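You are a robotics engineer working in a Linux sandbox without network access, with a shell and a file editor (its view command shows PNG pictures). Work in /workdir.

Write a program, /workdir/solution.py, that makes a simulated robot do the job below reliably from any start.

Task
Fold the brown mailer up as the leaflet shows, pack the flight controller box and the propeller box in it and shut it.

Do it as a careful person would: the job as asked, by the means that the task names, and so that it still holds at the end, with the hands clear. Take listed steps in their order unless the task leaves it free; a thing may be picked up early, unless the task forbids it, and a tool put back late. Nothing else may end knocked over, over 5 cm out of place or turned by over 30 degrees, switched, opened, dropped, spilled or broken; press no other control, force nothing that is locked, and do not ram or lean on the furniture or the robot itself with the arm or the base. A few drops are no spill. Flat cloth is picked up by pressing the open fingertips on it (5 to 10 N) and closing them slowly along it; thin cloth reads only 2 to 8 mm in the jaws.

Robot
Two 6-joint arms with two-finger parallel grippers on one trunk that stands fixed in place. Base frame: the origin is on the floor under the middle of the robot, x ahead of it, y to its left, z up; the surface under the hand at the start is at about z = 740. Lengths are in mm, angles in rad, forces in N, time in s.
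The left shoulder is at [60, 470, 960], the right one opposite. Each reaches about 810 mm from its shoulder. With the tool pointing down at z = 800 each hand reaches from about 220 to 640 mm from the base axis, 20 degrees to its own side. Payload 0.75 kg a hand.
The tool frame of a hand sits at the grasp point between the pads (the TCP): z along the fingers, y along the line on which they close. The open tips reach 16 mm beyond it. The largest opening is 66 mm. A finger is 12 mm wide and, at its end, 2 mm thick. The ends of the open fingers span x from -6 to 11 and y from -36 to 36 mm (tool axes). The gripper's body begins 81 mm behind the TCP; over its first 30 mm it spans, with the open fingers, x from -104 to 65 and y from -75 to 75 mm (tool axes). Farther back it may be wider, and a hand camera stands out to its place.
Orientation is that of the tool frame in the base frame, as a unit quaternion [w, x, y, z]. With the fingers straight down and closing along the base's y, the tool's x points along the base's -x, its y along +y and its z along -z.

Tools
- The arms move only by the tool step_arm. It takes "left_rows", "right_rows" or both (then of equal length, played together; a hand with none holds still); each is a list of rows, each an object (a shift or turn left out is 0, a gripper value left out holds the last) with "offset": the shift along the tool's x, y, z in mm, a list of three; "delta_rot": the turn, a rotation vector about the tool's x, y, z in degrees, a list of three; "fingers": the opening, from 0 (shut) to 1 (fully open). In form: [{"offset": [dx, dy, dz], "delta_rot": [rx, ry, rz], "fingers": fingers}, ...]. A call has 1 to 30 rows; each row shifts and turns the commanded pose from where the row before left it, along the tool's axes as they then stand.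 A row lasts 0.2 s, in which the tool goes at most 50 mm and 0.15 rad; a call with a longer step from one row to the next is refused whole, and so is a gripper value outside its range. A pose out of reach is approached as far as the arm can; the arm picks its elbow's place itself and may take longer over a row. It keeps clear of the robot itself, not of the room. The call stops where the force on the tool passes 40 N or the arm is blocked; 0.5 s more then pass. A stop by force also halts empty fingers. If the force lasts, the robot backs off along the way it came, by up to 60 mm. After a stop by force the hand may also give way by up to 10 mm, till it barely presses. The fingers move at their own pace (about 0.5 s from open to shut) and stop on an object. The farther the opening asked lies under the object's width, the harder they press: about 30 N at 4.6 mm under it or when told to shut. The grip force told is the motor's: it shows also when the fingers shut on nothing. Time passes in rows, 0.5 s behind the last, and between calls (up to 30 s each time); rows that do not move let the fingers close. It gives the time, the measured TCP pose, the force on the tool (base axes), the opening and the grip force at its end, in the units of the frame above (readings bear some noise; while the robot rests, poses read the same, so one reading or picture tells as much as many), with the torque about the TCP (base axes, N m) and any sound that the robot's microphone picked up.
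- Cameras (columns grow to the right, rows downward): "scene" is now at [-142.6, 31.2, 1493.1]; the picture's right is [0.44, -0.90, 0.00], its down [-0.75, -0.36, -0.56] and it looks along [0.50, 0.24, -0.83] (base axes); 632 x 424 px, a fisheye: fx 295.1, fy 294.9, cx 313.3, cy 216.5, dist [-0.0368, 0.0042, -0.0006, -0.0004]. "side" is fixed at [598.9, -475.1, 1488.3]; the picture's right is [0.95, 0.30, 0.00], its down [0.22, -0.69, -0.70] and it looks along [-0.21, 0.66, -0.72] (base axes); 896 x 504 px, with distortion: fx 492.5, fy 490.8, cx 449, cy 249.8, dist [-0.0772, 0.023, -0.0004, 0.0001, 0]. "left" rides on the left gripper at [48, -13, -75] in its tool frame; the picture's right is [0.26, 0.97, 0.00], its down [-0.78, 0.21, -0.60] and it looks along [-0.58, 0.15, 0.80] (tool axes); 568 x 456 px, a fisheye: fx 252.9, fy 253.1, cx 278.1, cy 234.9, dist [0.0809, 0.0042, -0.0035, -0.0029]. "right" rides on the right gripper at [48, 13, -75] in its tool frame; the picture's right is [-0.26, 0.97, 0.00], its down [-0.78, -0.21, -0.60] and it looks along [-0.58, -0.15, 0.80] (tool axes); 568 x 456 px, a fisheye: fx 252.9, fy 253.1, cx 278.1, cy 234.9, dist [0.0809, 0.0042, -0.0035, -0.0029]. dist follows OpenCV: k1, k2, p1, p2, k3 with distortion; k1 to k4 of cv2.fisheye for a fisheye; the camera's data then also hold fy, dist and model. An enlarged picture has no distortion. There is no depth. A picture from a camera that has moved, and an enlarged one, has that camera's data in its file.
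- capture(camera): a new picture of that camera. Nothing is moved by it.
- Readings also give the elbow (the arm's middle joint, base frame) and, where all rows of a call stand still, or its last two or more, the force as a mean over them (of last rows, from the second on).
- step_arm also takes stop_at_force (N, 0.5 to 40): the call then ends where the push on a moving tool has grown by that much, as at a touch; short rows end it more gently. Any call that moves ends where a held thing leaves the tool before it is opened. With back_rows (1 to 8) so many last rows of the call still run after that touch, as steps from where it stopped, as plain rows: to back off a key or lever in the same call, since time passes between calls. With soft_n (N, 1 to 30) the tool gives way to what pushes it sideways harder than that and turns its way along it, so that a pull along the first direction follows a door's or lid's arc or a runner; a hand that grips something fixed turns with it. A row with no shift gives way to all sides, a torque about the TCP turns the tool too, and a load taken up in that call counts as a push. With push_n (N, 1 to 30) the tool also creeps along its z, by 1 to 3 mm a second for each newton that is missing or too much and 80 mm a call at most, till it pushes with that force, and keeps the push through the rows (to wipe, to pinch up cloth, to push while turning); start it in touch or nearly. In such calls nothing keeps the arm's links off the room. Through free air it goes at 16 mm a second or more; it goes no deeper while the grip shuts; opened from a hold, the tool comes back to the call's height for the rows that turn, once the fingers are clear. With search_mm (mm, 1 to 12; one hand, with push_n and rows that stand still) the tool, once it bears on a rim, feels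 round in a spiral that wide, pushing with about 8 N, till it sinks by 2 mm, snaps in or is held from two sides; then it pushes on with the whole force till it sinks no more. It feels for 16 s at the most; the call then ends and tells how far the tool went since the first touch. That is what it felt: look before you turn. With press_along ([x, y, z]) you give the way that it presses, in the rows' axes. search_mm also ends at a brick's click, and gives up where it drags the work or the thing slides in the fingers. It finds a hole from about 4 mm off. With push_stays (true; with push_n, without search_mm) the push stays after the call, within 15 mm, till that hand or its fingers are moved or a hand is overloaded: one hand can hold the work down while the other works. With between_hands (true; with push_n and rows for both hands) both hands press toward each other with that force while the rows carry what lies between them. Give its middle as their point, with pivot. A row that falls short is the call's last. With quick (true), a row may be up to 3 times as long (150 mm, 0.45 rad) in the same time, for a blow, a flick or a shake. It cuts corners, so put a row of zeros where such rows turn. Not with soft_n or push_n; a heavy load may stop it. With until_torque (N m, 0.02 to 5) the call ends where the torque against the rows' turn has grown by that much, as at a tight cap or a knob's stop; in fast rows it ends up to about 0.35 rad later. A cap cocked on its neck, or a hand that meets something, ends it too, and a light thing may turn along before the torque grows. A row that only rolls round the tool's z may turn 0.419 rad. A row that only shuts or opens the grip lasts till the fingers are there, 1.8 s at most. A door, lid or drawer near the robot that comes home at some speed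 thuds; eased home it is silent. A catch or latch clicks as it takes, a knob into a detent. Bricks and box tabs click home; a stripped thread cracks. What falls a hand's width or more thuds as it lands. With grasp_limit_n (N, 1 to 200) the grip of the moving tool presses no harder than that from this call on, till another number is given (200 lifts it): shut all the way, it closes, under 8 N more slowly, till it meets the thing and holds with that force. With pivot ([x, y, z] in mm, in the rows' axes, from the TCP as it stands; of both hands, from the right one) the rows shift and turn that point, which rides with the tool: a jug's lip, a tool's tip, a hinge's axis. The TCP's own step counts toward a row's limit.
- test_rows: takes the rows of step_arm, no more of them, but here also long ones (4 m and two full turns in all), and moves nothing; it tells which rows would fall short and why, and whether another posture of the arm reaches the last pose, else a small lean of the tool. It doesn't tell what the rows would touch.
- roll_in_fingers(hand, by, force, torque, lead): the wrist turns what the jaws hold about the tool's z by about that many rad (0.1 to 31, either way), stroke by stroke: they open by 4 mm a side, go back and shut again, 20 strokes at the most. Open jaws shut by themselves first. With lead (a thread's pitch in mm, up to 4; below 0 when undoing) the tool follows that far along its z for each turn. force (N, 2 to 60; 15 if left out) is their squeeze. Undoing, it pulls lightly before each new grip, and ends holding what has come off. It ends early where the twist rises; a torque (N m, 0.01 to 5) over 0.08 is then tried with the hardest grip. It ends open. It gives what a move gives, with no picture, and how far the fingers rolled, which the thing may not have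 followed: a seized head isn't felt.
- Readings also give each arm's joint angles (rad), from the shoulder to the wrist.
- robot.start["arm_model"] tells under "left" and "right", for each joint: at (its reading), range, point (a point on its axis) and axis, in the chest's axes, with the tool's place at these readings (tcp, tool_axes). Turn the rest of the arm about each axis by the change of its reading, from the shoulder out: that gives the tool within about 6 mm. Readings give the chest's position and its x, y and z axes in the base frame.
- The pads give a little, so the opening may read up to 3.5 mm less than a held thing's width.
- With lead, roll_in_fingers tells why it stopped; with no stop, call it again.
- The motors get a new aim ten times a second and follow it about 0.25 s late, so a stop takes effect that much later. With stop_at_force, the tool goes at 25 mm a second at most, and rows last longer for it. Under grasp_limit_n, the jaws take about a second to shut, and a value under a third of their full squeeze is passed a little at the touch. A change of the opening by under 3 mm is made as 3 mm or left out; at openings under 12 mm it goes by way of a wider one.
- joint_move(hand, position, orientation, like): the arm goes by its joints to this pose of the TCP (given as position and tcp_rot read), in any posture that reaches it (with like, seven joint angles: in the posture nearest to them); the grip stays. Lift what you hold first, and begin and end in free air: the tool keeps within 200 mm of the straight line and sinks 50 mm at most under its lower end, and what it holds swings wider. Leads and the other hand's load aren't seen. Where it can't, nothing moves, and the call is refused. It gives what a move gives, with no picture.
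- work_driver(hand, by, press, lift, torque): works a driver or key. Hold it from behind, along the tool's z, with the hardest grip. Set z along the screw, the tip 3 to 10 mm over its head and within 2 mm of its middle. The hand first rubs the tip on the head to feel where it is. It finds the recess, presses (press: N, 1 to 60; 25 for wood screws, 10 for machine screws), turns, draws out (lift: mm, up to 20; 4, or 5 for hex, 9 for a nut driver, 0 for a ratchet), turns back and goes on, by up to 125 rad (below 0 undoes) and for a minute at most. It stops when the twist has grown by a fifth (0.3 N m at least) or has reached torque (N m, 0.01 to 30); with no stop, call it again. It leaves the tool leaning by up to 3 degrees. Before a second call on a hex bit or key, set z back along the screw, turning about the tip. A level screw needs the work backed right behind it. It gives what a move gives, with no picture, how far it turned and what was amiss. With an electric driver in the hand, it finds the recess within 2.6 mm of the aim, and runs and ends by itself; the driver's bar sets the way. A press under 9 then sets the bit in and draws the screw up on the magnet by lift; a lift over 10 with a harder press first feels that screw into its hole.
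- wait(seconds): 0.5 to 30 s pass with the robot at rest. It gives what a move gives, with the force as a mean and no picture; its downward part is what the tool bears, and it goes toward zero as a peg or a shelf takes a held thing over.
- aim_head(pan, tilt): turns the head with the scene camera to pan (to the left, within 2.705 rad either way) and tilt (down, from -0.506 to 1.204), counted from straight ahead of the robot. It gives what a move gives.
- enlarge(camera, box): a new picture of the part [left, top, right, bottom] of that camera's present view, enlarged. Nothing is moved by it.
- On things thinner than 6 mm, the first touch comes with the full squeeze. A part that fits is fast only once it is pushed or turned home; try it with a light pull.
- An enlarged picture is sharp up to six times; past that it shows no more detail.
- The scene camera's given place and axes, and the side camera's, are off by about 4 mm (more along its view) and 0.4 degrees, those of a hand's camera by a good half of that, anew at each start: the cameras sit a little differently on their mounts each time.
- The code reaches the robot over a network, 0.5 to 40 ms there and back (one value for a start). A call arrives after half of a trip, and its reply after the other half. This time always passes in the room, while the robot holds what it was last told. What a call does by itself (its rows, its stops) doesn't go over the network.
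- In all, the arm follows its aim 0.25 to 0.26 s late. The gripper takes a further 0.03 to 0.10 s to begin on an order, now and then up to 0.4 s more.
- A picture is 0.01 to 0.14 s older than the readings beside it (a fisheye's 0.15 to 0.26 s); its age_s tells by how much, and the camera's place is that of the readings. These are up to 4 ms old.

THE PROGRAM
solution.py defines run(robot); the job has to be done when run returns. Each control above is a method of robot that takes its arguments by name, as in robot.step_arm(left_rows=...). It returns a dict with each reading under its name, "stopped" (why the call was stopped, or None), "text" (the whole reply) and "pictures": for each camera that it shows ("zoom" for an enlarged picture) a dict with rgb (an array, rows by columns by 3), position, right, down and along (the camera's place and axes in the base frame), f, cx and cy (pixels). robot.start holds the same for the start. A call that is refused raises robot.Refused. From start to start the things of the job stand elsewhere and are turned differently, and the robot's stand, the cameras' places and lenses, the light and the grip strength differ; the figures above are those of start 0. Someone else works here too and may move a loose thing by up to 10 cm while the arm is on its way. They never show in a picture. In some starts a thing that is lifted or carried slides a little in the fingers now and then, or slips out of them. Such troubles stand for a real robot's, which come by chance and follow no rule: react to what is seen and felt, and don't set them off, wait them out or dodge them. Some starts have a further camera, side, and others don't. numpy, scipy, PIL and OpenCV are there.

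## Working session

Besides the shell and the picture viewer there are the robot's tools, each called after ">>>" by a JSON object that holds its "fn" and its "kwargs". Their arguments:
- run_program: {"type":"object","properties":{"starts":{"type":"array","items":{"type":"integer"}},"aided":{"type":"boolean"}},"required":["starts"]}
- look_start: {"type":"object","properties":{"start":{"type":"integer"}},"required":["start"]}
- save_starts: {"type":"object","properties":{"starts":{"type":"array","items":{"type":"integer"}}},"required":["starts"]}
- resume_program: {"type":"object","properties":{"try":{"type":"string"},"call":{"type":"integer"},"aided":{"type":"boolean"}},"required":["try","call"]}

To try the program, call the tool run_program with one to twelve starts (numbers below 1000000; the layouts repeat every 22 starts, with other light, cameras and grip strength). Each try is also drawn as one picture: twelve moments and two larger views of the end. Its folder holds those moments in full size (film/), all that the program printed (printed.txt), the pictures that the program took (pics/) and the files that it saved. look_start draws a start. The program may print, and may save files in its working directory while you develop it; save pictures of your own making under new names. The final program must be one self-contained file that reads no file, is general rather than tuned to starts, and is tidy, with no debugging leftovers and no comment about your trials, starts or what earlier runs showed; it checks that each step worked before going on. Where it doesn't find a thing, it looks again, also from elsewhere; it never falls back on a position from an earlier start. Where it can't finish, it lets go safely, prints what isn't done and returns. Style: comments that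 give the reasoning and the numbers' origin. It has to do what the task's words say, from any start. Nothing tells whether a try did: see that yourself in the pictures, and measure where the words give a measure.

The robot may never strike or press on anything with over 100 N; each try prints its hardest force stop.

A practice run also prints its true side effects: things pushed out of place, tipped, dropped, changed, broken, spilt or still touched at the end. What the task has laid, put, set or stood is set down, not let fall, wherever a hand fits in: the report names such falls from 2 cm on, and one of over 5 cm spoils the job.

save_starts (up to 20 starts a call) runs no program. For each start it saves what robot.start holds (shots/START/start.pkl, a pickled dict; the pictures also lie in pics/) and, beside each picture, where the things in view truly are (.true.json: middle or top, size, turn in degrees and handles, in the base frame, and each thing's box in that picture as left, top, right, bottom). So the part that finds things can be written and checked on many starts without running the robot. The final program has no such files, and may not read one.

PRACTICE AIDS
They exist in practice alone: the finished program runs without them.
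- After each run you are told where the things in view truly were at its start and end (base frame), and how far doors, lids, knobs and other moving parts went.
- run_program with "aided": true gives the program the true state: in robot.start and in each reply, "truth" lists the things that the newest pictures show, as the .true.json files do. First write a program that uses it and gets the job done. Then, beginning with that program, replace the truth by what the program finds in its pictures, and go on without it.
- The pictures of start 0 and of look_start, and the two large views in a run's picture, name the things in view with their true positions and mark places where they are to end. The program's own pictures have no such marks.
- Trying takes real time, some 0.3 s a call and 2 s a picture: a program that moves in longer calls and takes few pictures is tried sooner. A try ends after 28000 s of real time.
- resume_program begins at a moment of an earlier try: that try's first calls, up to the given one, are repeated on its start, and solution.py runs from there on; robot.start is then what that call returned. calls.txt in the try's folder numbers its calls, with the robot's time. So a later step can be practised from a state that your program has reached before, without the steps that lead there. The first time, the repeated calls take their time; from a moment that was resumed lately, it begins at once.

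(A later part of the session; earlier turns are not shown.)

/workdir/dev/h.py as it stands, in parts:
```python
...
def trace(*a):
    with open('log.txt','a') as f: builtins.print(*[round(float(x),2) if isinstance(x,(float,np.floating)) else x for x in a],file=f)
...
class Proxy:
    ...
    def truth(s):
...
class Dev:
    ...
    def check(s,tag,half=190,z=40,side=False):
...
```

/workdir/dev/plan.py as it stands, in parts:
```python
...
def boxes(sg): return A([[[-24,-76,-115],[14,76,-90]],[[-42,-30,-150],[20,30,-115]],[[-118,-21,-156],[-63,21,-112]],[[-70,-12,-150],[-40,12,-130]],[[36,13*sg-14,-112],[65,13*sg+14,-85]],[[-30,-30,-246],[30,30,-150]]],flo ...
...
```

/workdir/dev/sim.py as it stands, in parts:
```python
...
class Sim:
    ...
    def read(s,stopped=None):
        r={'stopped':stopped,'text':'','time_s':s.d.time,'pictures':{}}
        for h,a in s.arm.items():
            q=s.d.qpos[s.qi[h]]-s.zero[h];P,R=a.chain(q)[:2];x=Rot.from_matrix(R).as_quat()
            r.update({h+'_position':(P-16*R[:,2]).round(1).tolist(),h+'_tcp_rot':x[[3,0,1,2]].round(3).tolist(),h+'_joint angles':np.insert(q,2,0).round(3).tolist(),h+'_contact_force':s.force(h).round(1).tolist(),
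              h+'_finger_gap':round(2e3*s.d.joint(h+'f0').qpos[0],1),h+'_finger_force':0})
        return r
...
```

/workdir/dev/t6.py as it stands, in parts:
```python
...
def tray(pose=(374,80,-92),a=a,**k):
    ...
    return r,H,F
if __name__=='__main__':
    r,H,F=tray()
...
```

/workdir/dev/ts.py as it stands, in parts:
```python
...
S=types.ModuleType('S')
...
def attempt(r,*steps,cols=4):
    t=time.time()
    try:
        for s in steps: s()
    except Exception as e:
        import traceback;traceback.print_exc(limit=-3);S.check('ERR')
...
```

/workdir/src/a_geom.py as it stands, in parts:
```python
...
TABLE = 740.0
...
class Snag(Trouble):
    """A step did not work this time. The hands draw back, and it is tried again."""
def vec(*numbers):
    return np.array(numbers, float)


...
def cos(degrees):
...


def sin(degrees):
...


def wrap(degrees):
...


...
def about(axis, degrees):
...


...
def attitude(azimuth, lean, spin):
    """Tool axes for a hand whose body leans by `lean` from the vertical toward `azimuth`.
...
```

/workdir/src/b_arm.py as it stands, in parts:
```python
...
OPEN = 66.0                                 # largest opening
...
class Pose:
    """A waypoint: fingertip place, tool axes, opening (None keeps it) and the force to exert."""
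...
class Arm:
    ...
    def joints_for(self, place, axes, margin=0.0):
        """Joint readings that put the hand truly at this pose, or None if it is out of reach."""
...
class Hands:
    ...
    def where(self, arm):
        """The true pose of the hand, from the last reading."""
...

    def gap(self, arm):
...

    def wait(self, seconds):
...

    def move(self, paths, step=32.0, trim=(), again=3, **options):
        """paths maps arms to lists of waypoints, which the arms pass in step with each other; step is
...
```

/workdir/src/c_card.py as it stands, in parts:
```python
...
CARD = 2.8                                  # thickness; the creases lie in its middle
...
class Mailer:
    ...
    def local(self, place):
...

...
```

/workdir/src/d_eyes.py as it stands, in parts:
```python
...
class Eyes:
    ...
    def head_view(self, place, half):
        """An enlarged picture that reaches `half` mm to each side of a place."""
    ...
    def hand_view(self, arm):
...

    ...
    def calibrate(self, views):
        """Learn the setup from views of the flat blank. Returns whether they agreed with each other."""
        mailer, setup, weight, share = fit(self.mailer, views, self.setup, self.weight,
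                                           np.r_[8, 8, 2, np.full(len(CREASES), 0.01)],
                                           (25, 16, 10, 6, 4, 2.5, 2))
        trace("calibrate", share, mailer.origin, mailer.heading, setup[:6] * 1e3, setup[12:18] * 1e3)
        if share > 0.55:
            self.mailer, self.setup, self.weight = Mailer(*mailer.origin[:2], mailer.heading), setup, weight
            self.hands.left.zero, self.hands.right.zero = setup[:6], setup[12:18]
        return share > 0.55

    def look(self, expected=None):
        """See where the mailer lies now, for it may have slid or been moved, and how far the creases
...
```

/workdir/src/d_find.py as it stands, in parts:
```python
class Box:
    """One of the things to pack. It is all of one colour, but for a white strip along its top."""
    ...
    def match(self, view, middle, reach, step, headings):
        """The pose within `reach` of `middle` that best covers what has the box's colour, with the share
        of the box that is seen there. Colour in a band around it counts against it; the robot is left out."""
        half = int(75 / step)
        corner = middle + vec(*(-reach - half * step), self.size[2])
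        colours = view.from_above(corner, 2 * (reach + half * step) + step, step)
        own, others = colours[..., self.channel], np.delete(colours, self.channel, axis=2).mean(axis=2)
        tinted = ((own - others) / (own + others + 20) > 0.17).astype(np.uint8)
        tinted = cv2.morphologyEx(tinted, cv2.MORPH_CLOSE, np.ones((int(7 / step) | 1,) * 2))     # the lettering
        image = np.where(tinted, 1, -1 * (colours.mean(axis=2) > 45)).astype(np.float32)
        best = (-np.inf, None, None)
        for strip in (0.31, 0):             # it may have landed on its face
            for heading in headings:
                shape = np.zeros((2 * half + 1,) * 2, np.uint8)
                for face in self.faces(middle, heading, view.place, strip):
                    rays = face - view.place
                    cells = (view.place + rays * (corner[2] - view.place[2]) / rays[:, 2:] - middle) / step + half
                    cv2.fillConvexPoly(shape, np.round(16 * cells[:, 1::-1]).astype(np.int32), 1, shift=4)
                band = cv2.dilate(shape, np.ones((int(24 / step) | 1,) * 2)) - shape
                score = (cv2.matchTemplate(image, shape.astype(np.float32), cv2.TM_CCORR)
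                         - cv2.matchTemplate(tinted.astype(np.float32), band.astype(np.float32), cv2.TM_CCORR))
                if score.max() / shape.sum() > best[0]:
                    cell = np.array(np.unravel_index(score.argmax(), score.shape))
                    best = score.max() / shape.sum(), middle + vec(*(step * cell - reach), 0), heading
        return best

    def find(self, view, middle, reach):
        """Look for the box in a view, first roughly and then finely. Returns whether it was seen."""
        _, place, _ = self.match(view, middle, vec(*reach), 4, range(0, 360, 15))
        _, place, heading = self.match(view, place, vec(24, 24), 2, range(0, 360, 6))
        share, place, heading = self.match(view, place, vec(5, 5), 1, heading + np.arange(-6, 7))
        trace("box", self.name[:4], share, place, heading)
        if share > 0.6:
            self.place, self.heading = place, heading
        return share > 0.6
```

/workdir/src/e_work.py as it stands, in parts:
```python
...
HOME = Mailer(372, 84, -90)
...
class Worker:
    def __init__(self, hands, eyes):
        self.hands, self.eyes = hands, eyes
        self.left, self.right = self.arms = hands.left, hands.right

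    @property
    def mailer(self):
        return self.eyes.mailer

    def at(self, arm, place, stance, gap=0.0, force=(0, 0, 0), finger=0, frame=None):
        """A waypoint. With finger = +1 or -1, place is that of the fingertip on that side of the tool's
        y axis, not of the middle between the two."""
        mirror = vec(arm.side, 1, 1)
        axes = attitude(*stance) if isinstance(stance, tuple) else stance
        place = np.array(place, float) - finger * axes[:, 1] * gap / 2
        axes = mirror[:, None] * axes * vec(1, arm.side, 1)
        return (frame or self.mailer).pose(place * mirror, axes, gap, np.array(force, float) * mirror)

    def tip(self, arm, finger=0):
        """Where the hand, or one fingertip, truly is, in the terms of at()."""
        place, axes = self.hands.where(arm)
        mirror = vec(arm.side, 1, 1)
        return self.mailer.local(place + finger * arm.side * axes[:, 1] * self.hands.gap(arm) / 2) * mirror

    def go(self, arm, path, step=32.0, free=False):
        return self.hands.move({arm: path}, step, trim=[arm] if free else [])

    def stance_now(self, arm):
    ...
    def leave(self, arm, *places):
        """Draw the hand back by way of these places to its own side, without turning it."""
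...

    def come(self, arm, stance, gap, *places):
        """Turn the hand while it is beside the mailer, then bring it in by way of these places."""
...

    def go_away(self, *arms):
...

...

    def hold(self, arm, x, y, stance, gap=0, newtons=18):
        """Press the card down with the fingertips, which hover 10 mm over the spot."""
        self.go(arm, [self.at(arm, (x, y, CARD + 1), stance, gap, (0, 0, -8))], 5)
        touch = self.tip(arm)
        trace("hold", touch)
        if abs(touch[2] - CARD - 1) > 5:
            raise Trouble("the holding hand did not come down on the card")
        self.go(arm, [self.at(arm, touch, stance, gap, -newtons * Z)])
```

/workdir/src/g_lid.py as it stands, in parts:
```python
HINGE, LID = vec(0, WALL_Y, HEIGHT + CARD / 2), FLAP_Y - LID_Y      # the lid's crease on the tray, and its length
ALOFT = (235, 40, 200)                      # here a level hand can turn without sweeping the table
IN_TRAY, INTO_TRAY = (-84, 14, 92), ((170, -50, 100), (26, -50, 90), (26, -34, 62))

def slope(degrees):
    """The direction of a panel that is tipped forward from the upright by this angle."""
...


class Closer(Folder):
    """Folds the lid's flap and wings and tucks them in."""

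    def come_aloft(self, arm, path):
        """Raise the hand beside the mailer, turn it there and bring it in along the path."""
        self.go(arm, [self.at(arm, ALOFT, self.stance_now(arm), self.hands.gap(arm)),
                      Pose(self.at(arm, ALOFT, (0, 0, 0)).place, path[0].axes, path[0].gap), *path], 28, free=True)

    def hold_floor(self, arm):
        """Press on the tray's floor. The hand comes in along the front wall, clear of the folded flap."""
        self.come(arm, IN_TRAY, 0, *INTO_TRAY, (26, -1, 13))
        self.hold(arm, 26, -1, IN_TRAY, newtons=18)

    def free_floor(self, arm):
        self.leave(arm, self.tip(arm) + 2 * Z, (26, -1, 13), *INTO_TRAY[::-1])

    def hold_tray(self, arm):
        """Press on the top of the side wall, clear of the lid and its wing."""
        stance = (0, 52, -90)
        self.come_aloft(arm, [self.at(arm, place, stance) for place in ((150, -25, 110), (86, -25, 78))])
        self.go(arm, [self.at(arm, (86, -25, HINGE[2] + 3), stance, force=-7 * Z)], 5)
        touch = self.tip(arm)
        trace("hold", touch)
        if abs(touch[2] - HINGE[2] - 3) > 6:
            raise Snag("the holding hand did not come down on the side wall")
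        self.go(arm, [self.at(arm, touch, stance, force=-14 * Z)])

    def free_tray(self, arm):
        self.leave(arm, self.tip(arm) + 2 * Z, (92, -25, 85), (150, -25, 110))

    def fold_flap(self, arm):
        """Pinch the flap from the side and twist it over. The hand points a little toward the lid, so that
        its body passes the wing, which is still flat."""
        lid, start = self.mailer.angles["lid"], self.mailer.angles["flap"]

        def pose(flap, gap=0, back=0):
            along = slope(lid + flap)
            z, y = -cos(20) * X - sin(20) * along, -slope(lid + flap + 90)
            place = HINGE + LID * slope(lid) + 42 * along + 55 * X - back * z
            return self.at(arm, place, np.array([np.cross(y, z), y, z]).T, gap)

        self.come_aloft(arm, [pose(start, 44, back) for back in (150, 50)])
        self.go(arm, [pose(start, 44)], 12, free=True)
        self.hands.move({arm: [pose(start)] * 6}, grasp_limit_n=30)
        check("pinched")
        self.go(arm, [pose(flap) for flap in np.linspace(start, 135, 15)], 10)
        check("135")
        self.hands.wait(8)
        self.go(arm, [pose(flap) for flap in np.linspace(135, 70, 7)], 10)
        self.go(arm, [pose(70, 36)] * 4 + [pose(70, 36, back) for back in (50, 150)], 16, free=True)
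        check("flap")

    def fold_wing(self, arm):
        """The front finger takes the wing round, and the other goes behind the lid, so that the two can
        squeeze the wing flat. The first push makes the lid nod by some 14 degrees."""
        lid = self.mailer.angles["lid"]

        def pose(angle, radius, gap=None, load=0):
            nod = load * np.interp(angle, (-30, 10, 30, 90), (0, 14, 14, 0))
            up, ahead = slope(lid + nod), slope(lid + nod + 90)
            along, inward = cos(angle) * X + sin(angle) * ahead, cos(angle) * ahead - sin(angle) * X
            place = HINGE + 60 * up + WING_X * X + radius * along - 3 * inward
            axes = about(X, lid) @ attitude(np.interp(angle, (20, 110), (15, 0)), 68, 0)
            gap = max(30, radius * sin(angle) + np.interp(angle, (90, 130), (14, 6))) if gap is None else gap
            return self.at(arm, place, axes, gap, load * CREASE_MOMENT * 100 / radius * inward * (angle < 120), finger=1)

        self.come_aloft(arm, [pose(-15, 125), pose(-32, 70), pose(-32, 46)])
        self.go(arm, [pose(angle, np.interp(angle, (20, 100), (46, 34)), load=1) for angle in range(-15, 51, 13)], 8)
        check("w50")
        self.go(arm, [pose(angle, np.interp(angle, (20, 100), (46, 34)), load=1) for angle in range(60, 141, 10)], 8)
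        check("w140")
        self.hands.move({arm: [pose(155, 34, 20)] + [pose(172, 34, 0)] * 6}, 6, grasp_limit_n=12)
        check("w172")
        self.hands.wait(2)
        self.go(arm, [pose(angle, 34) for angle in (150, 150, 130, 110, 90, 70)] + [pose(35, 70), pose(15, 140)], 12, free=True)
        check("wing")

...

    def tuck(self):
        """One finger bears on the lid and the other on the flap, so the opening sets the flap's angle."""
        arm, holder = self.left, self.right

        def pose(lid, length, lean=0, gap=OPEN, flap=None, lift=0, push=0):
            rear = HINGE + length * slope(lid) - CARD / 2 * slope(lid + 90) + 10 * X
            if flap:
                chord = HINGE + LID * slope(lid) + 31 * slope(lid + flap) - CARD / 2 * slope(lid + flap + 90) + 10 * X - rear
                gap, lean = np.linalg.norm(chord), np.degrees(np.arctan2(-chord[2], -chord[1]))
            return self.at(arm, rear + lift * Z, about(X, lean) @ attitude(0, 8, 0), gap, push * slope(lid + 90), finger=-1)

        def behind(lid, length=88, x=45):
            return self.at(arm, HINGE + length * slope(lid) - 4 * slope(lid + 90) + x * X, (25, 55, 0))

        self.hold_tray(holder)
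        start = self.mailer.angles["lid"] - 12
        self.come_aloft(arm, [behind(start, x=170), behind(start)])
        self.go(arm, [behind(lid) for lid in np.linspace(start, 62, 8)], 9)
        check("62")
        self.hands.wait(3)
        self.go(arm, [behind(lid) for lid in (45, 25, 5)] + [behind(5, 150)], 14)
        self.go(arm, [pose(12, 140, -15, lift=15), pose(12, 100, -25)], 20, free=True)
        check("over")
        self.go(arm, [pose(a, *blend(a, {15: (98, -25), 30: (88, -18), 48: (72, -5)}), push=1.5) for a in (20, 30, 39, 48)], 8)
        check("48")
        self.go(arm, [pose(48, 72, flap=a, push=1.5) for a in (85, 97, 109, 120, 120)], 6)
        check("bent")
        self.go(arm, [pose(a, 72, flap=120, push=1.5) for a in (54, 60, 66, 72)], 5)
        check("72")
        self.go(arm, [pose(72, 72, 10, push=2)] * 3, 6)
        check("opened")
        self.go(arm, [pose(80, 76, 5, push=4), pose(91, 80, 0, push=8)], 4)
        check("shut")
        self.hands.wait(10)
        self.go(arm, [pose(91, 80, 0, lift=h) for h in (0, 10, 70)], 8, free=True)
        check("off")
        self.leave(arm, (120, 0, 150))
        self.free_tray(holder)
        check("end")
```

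```bash
cd /workdir; python3 - <<'P'
s=open('src/d_find.py').read()
s=s.replace('''np.ones((int(7 / step) | 1,) * 2))     # the lettering
        image = np.where(tinted, 1, -1 * (colours.mean(axis=2) > 45)).astype(np.float32)''','''np.ones((int(11 / step) | 1,) * 2))    # the lettering
        hidden = (colours.mean(axis=2) < 45) | (colours[..., 0] > 1.6 * colours[..., 2])
        image = np.where(tinted, 1, hidden - 1).astype(np.float32)''')
s=s.replace("Colour in a band around it counts against it; the robot is left out.","Colour in a band around it counts against it. What the robot or the\n        card hides is left out.")
s=s.replace("share > 0.6","share > 0.5")
open('src/d_find.py','w').write(s)

s=open('src/e_work.py').read()
s=s.replace('''def hold(self, arm, x, y, stance, gap=0, newtons=18):''','''def hold(self, arm, x, y, stance, gap=0, newtons=18, level=CARD):''')
s=s.replace("(x, y, CARD + 1), stance, gap, (0, 0, -8))","(x, y, level + 1), stance, gap, (0, 0, -8))").replace("abs(touch[2] - CARD - 1)","abs(touch[2] - level - 1)")
open('src/e_work.py','w').write(s)

s=open('src/g_lid.py').read()
s=s.replace("class Closer(Folder)","class Closer(Packer)")
s=s.replace('''((170, -50, 100), (26, -50, 90), (26, -34, 62))''','''((170, -50, 100), (30, -50, 90), (30, -34, 62))''')
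a=s.index("    def hold_floor");b=s.index("    def fold_flap")
s=s[:a]+'''    @property
    def lid(self):
        """How far the lid is tipped forward from the upright."""
        return self.mailer.angles["lid"] + self.mailer.angles["back"] - 90

    def hold_tray(self, arm):
        """Press on the box on this side. The hand comes in along the front wall, clear of the folded flap."""
        x = next(box.berth[0] for box in self.boxes if self.arm_for(box) is arm)
        self.come(arm, IN_TRAY, 0, *INTO_TRAY, (x, -6, 31))
        self.hold(arm, x, -6, IN_TRAY, newtons=15, level=CARD + 18)

    def free_tray(self, arm):
        self.leave(arm, self.tip(arm) + 2 * Z, self.tip(arm) + 10 * Z, *INTO_TRAY[::-1])

'''+s[b:]
s=s.replace('self.mailer.angles["lid"], self.mailer.angles["flap"]','self.lid, self.mailer.angles["flap"]').replace('lid = self.mailer.angles["lid"]\n','lid = self.lid\n')
s=s.replace("(-30, 10, 30, 90), (0, 14, 14, 0)","(-30, 10, 45, 90, 120), (0, 13, 10, 3, 0)").replace("np.interp(angle, (20, 100), (46, 34))","np.interp(angle, (95, 135), (45, 34))").replace("HINGE + 60 * up","HINGE + 58 * up")
s=s.replace("hold_floor","hold_tray").replace("free_floor","free_tray")
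a=s.index("    def tuck")
s=s[:a]+'''    def tuck(self):
        """The left hand straddles the crease between lid and flap, so that its opening sets the flap's angle,
        and carries the lid round until the flap is inside the front wall. The right hand presses it home."""
        arm, helper, start = self.left, self.right, self.lid

        def pose(lid, flap, wider=0, back=0, down=0):
            apex = lid + flap / 2 + 90
            axes = about(X, apex - 180) @ attitude(0, 50, 0)
            place = HINGE + LID * slope(lid) + 30 * sin(flap / 2) * slope(apex) + 30 * X - back * axes[:, 2]
            return self.at(arm, place, axes, min(OPEN, 60 * cos(flap / 2) + CARD + wider), -down * slope(lid))

        def on_lid(lid, lift=0, push=0, x=40):
            place = HINGE + 75 * slope(lid) - (CARD / 2 + lift) * slope(lid + 90) + x * X
            return self.at(helper, place, (-10, 45, 0), 0, push * slope(lid + 90))

        flap = self.mailer.angles["flap"]
        self.come_aloft(arm, [pose(start, flap, 20, back) for back in (130, 50)])
        self.go(arm, [pose(start, flap, 20)], 12, free=True)
        check("over", side=True)
        self.go(arm, [pose(start, a) for a in np.linspace(flap, 115, 6)] + [pose(start, 115, down=2)], 5)
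        check("bent", side=True)
        self.go(arm, [pose(a, 115, down=np.interp(a, (10, 40), (3, 0))) for a in np.linspace(start, 45, 10)], 7)
        check("45", side=True)
        self.go(arm, [pose(a, 118) for a in (50, 55, 60, 65, 70)], 5)
        check("70", side=True)
        self.come(helper, (-10, 45, 0), 0)
        self.go(helper, [on_lid(70, 45, x=120), on_lid(70, 14)], 16, free=True)
        self.go(helper, [on_lid(70, push=3)], 4)
        check("helper", side=True)
        self.go(arm, [pose(70, 118, 12)] * 4 + [pose(70, 118, 12, back) for back in (20, 50, 130)], 10, free=True)
        check("opened", side=True)
        self.go(helper, [on_lid(80, push=4), on_lid(90, push=8)], 4)
        check("shut", side=True)
        self.hands.wait(10)
        self.go(helper, [on_lid(90, lift) for lift in (0, 10, 60)], 8, free=True)
        check("off", side=True)
        self.leave(arm)
        self.leave(helper)
        self.hands.wait(10)
        check("end", side=True)
'''
open('src/g_lid.py','w').write(s)
P
cat > src/f_pack.py <<'P'


GRIP_HEIGHT = 6.0                           # fingertips above a box's underside
PACKING_LEAN = 14                           # toward the front, which keeps the hand's camera off the lid


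class Packer(Folder):
    """Moves the two boxes: out of the blank's way at first, and into the tray later."""

    def __init__(self, hands, eyes):
        super().__init__(hands, eyes)
        # The berths leave room for a finger between the boxes and for the wings beside them.
        self.boxes = (Box("flight controller box", 68, 52, 2, (572, -122), (28, 2)),
                      Box("propeller box", 92, 40, 1, (400, 505), (36, 3)))

    def arm_for(self, box):
        return self.right if box.parking[1] < HOME.origin[1] else self.left

    def seek(self, box):
        """Find the box on the table with the head camera."""
        middle = vec(440, (box.parking[1] + HOME.origin[1]) / 2 - 60 * self.arm_for(box).side, TABLE)
        self.go_away(self.arm_for(box))
        if not box.find(self.eyes.head_view(middle, 300), middle, (240, 240)):
            raise Snag(f"the {box.name} is not seen")

    def glance(self, box, place, reach):
        """Look for the box near a place with the camera of the hand that carries it."""
        self.hands.wait(0.5)
        view = self.eyes.hand_view(self.arm_for(box))
        keep(view.picture["rgb"])
        return box.find(view, place, (reach, reach))

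    def grips(self, box, place, heading, leans):
        """The ways to hold the box at this pose that are well within reach, as the tool's axes in the box's
        frame. A lean along the box keeps the pads flat on its sides."""
        arm, frame = self.arm_for(box), about(Z, heading)
        ways = [attitude(end + 180, lean, end) for lean in leans for end in (0, 180)]
        return [axes for axes in ways if all(arm.joints_for(place + height * Z, frame @ axes, 0.05) is not None
                                             for height in (0, 90))]

    def pick(self, box, leans):
        """Take the box off the table. Returns the tool's axes in the box's frame."""
        arm, width = self.arm_for(box), box.size[1]

        def pose(height, gap=OPEN):
            return Pose(box.place + height * Z, about(Z, box.heading) @ axes, gap)

        for _ in range(4):                  # until the box lies still under the hand
            ways = self.grips(box, box.place, box.heading, leans)
            if not ways:
                raise Snag(f"the {box.name} is out of reach")
            axes, place, heading = ways[0], box.place, box.heading
            self.go(arm, [pose(130), pose(75)], free=True)
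            if not self.glance(box, place, 40):
                self.seek(box)
            elif np.linalg.norm(box.place - place) < 8 and abs(sin(box.heading - heading)) < 0.15:
                box.heading = heading + wrap(2 * (box.heading - heading)) / 2
                break
        else:
            raise Snag(f"the {box.name} is not where it was seen")
        self.go(arm, [pose(26)], 16, free=True)
        self.go(arm, [pose(GRIP_HEIGHT)], 7)
        trace("pick", self.hands.where(arm)[0] - box.place)
        self.hands.move({arm: [pose(GRIP_HEIGHT, 0)] * 6}, grasp_limit_n=16)
        self.go(arm, [pose(GRIP_HEIGHT + 28, 0)], 8)
        trace("gap", self.hands.gap(arm))
        if abs(self.hands.gap(arm) - width + 1) > 4:
            raise Snag(f"the {box.name} is not in the fingers")
        return axes

    def set_down(self, box, place, axes):
        """Lower the box on to this place, let go of it and lift the hand."""
        arm, width = self.arm_for(box), box.size[1]
        self.go(arm, [Pose(place + (GRIP_HEIGHT + 14) * Z, axes, 0)], 10)
        self.go(arm, [Pose(place + GRIP_HEIGHT * Z, axes, 0, -2 * Z)], 4)
        trace("down", self.hands.where(arm)[0] - place, self.hands.gap(arm))
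        self.hands.move({arm: [Pose(place + GRIP_HEIGHT * Z, axes, width + 8)] * 4}, grasp_limit_n=200)
        self.go(arm, [Pose(place + height * Z, axes, width + 8) for height in (30, 80)], 10, free=True)

    def pack(self, box):
        arm = self.arm_for(box)
        self.seek(box)
        self.pick(box, (PACKING_LEAN,))
        self.eyes.look()
        stance, (x, y) = (-90, PACKING_LEAN, 90), box.berth
        axes = self.hands.where(arm)[1]
        self.go(arm, [Pose(self.hands.where(arm)[0] + 20 * Z, axes, 0)] + [self.at(arm, place, stance)
                      for place in ((250, 40, 60), (190, -8, 88), (x, -8, 88), (x, y, 88))], 20, free=True)
        self.glance(box, self.hands.where(arm)[0] - GRIP_HEIGHT * Z, 20)
        trace("in hand", self.mailer.local(box.place - self.hands.where(arm)[0] + self.mailer.origin), box.heading - self.mailer.heading)
        check("above")
        berth = self.at(arm, (x, y, CARD), stance)
        self.set_down(box, berth.place, berth.axes)
        self.glance(box, berth.place, 30)
        trace("in tray", self.mailer.local(box.place), box.heading - self.mailer.heading)
        self.leave(arm, (x, -10, 95), (170, -15, 100))
        check("packed")
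        trace(D.r.truth()[2])

    def pack_both(self):
        for box in self.boxes:
            self.pack(box)
P
cat >> dev/h.py <<'P'

def keep(rgb):
    cv2.imwrite(f'chk{D.k:03d}.png',cv2.resize(np.ascontiguousarray(rgb[...,::-1]),(420,420),interpolation=cv2.INTER_AREA));D.k+=1
P
cat > dev/t7.py <<'P'
from t6 import *
import t6
def fake(r,F):
    def find(box,view,middle,reach):
        b=r.d.body('box%d'%F.boxes.index(box));R=b.xmat.reshape(3,3);box.place=b.xpos*1e3-9*S.Z;box.heading=np.degrees(np.arctan2(R[1,0],R[0,0]));return True
    S.Box.find=find;S.keep=lambda *a:None
    F.eyes.head_view=lambda *a:None;F.eyes.hand_view=lambda *a:types.SimpleNamespace(picture={'rgb':0})
    S.D=types.SimpleNamespace(r=types.SimpleNamespace(truth=lambda:(0,0,0)))
    ck=S.check;S.check=lambda tag,**k:ck(tag)
    for n in('lid','flap'): r.m.dof_armature[r.m.joint(n).dofadr[0]]=5e-5
if __name__=='__main__':
    r,H,F=tray(boxes=((507,-133,0),(360,479,1)),views=((-60,35),));fake(r,F)
    attempt(r,F.pack_both,F.fold_lid_parts,F.tuck,cols=6)
P
cd dev; timeout 500 python3 t7.py 2>&1 | cut -c1-300
```

```text
Traceback (most recent call last):
  File "/workdir/src/b_arm.py", line 172, in <genexpr>
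    count = max(self.rows_needed(arm, goal, step) for arm, goal in goals.items())
                ~~~~~~~~~~~~~~~~^^^^^^^^^^^^^^^^^
  File "/workdir/src/b_arm.py", line 205, in rows_needed
    way = [arm.q] + arm.way_to(goal, np.arange(1, 9) / 8)
                    ~~~~~~~~~~^^^^^^^^^^^^^^^^^^^^^^^^^^^
  File "/workdir/src/b_arm.py", line 142, in way_to
    raise Trouble(f"the {self.name} hand cannot reach {np.round(pose.place)}")
S.Trouble: the left hand cannot reach [352. 111. 844.]
   [click left ]
   [click right ]
    pick [-0.   0.1  6. ]
    gap 51.9
    in hand [-0.   0.1 -5.8] 89.96573966927309
[above] t22 M(374,80,-92) tilt0 lid=-18 flap=-0 LW=18 RW=-0 | hits right rail~right wing 0.5, right f~box0 15.1 | NEAR right rail~right wing -0
    down [-0.4 -0.5  5.9] 51.9
    in tray [27.5  2.4  2.8] 89.87433607030023
[packed] t32 M(374,80,-92) tilt0 lid=-18 flap=-0 LW=18 RW=-0 | hits right f~box0 8.2 | NEAR 
    0
    pick [ 0.  -0.5  6. ]
    gap 40.0
    in hand [ 0.   0.1 -5.8] 270.04129392378366
[above] t51 M(374,80,-92) tilt0 lid=-18 flap=-0 LW=18 RW=-0 | hits left f~box1 15.0 | NEAR 
    down [-0.4  0.5  5.8] 40.0
    in tray [-36.5   2.8   2.8] 270.06016586766725
[packed] t60 M(374,80,-92) tilt0 lid=-18 flap=-0 LW=18 RW=-0 | hits left f~box1 14.8, left f~left inner 5.7 | NEAR 
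    0
    hold [38.5 -7.9 22.1]
[pinched] t81 M(374,80,-92) tilt0 lid=-17 flap=-1 LW=18 RW=-0 | hits left f~box1 16.7, right f~flap 24.5 | NEAR 
[135] t87 M(374,80,-92) tilt0 lid=-15 flap=132 LW=18 RW=-0 | hits right f~flap 30.2, left f~box1 10.5 | NEAR left fisheye~flap 9
[flap] t102 M(374,80,-92) tilt0 lid=-18 flap=79 LW=18 RW=-0 | hits right f~flap 28.5, left f~box1 10.9 | NEAR left fisheye~flap 0
[w50] t111 M(374,80,-92) tilt0 lid=-2 flap=79 LW=18 RW=44 | hits left f~box1 11.0, right f~right wing 3.5 | NEAR 
[w140] t113 M(374,80,-92) tilt0 lid=-16 flap=79 LW=18 RW=137 | hits right f~right wing 3.2, left f~box1 11.0 | NEAR 
[w172] t115 M(374,80,-92) tilt0 lid=-18 flap=79 LW=18 RW=172 | hits right f~right wing 31.1, left f~box1 11.0, right f~lid 30.6 | NEAR 
[wing] t121 M(374,80,-92) tilt0 lid=-8 flap=79 LW=18 RW=98 | hits right f~lid 28.8, right f~right wing 30.9, left f~box1 11.0 | NEAR 
    hold [29.7 -7.5 22.2]
[w50] t146 M(374,80,-92) tilt0 lid=-1 flap=79 LW=54 RW=98 | hits left f~box1 11.0, right f~box0 13.8, left f~left wing 2.7 | NEAR 
[w140] t149 M(374,80,-92) tilt0 lid=-11 flap=79 LW=126 RW=98 | hits left f~left wing 3.4, right f~box0 11.2, left f~lid 2.4 | NEAR 
[w172] t151 M(374,80,-92) tilt0 lid=-8 flap=79 LW=172 RW=98 | hits left f~left wing 57.9, right f~box0 11.0, left f~lid 52.7 | NEAR 
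[wing] t157 M(374,80,-92) tilt0 lid=-8 flap=79 LW=98 RW=98 | hits left f~lid 29.6, left f~left wing 31.0, right f~box0 10.8 | NEAR 
[over] t168 M(374,80,-92) tilt0 lid=-7 flap=79 LW=98 RW=98 | hits right f~box0 10.6, left f~lid 0.4 | NEAR 
[bent] t170 M(374,80,-92) tilt0 lid=-1 flap=122 LW=97 RW=97 | hits left f~lid 0.6, left f~flap 3.7 | NEAR 
[45] t174 M(374,80,-92) tilt0 lid=53 flap=112 LW=98 RW=98 | hits left f~flap 4.4, left f~lid 0.3 | NEAR 
[ERR] t174 M(374,80,-92) tilt0 lid=53 flap=112 LW=98 RW=98 | hits  | NEAR 
real 16.2 calls 69
```

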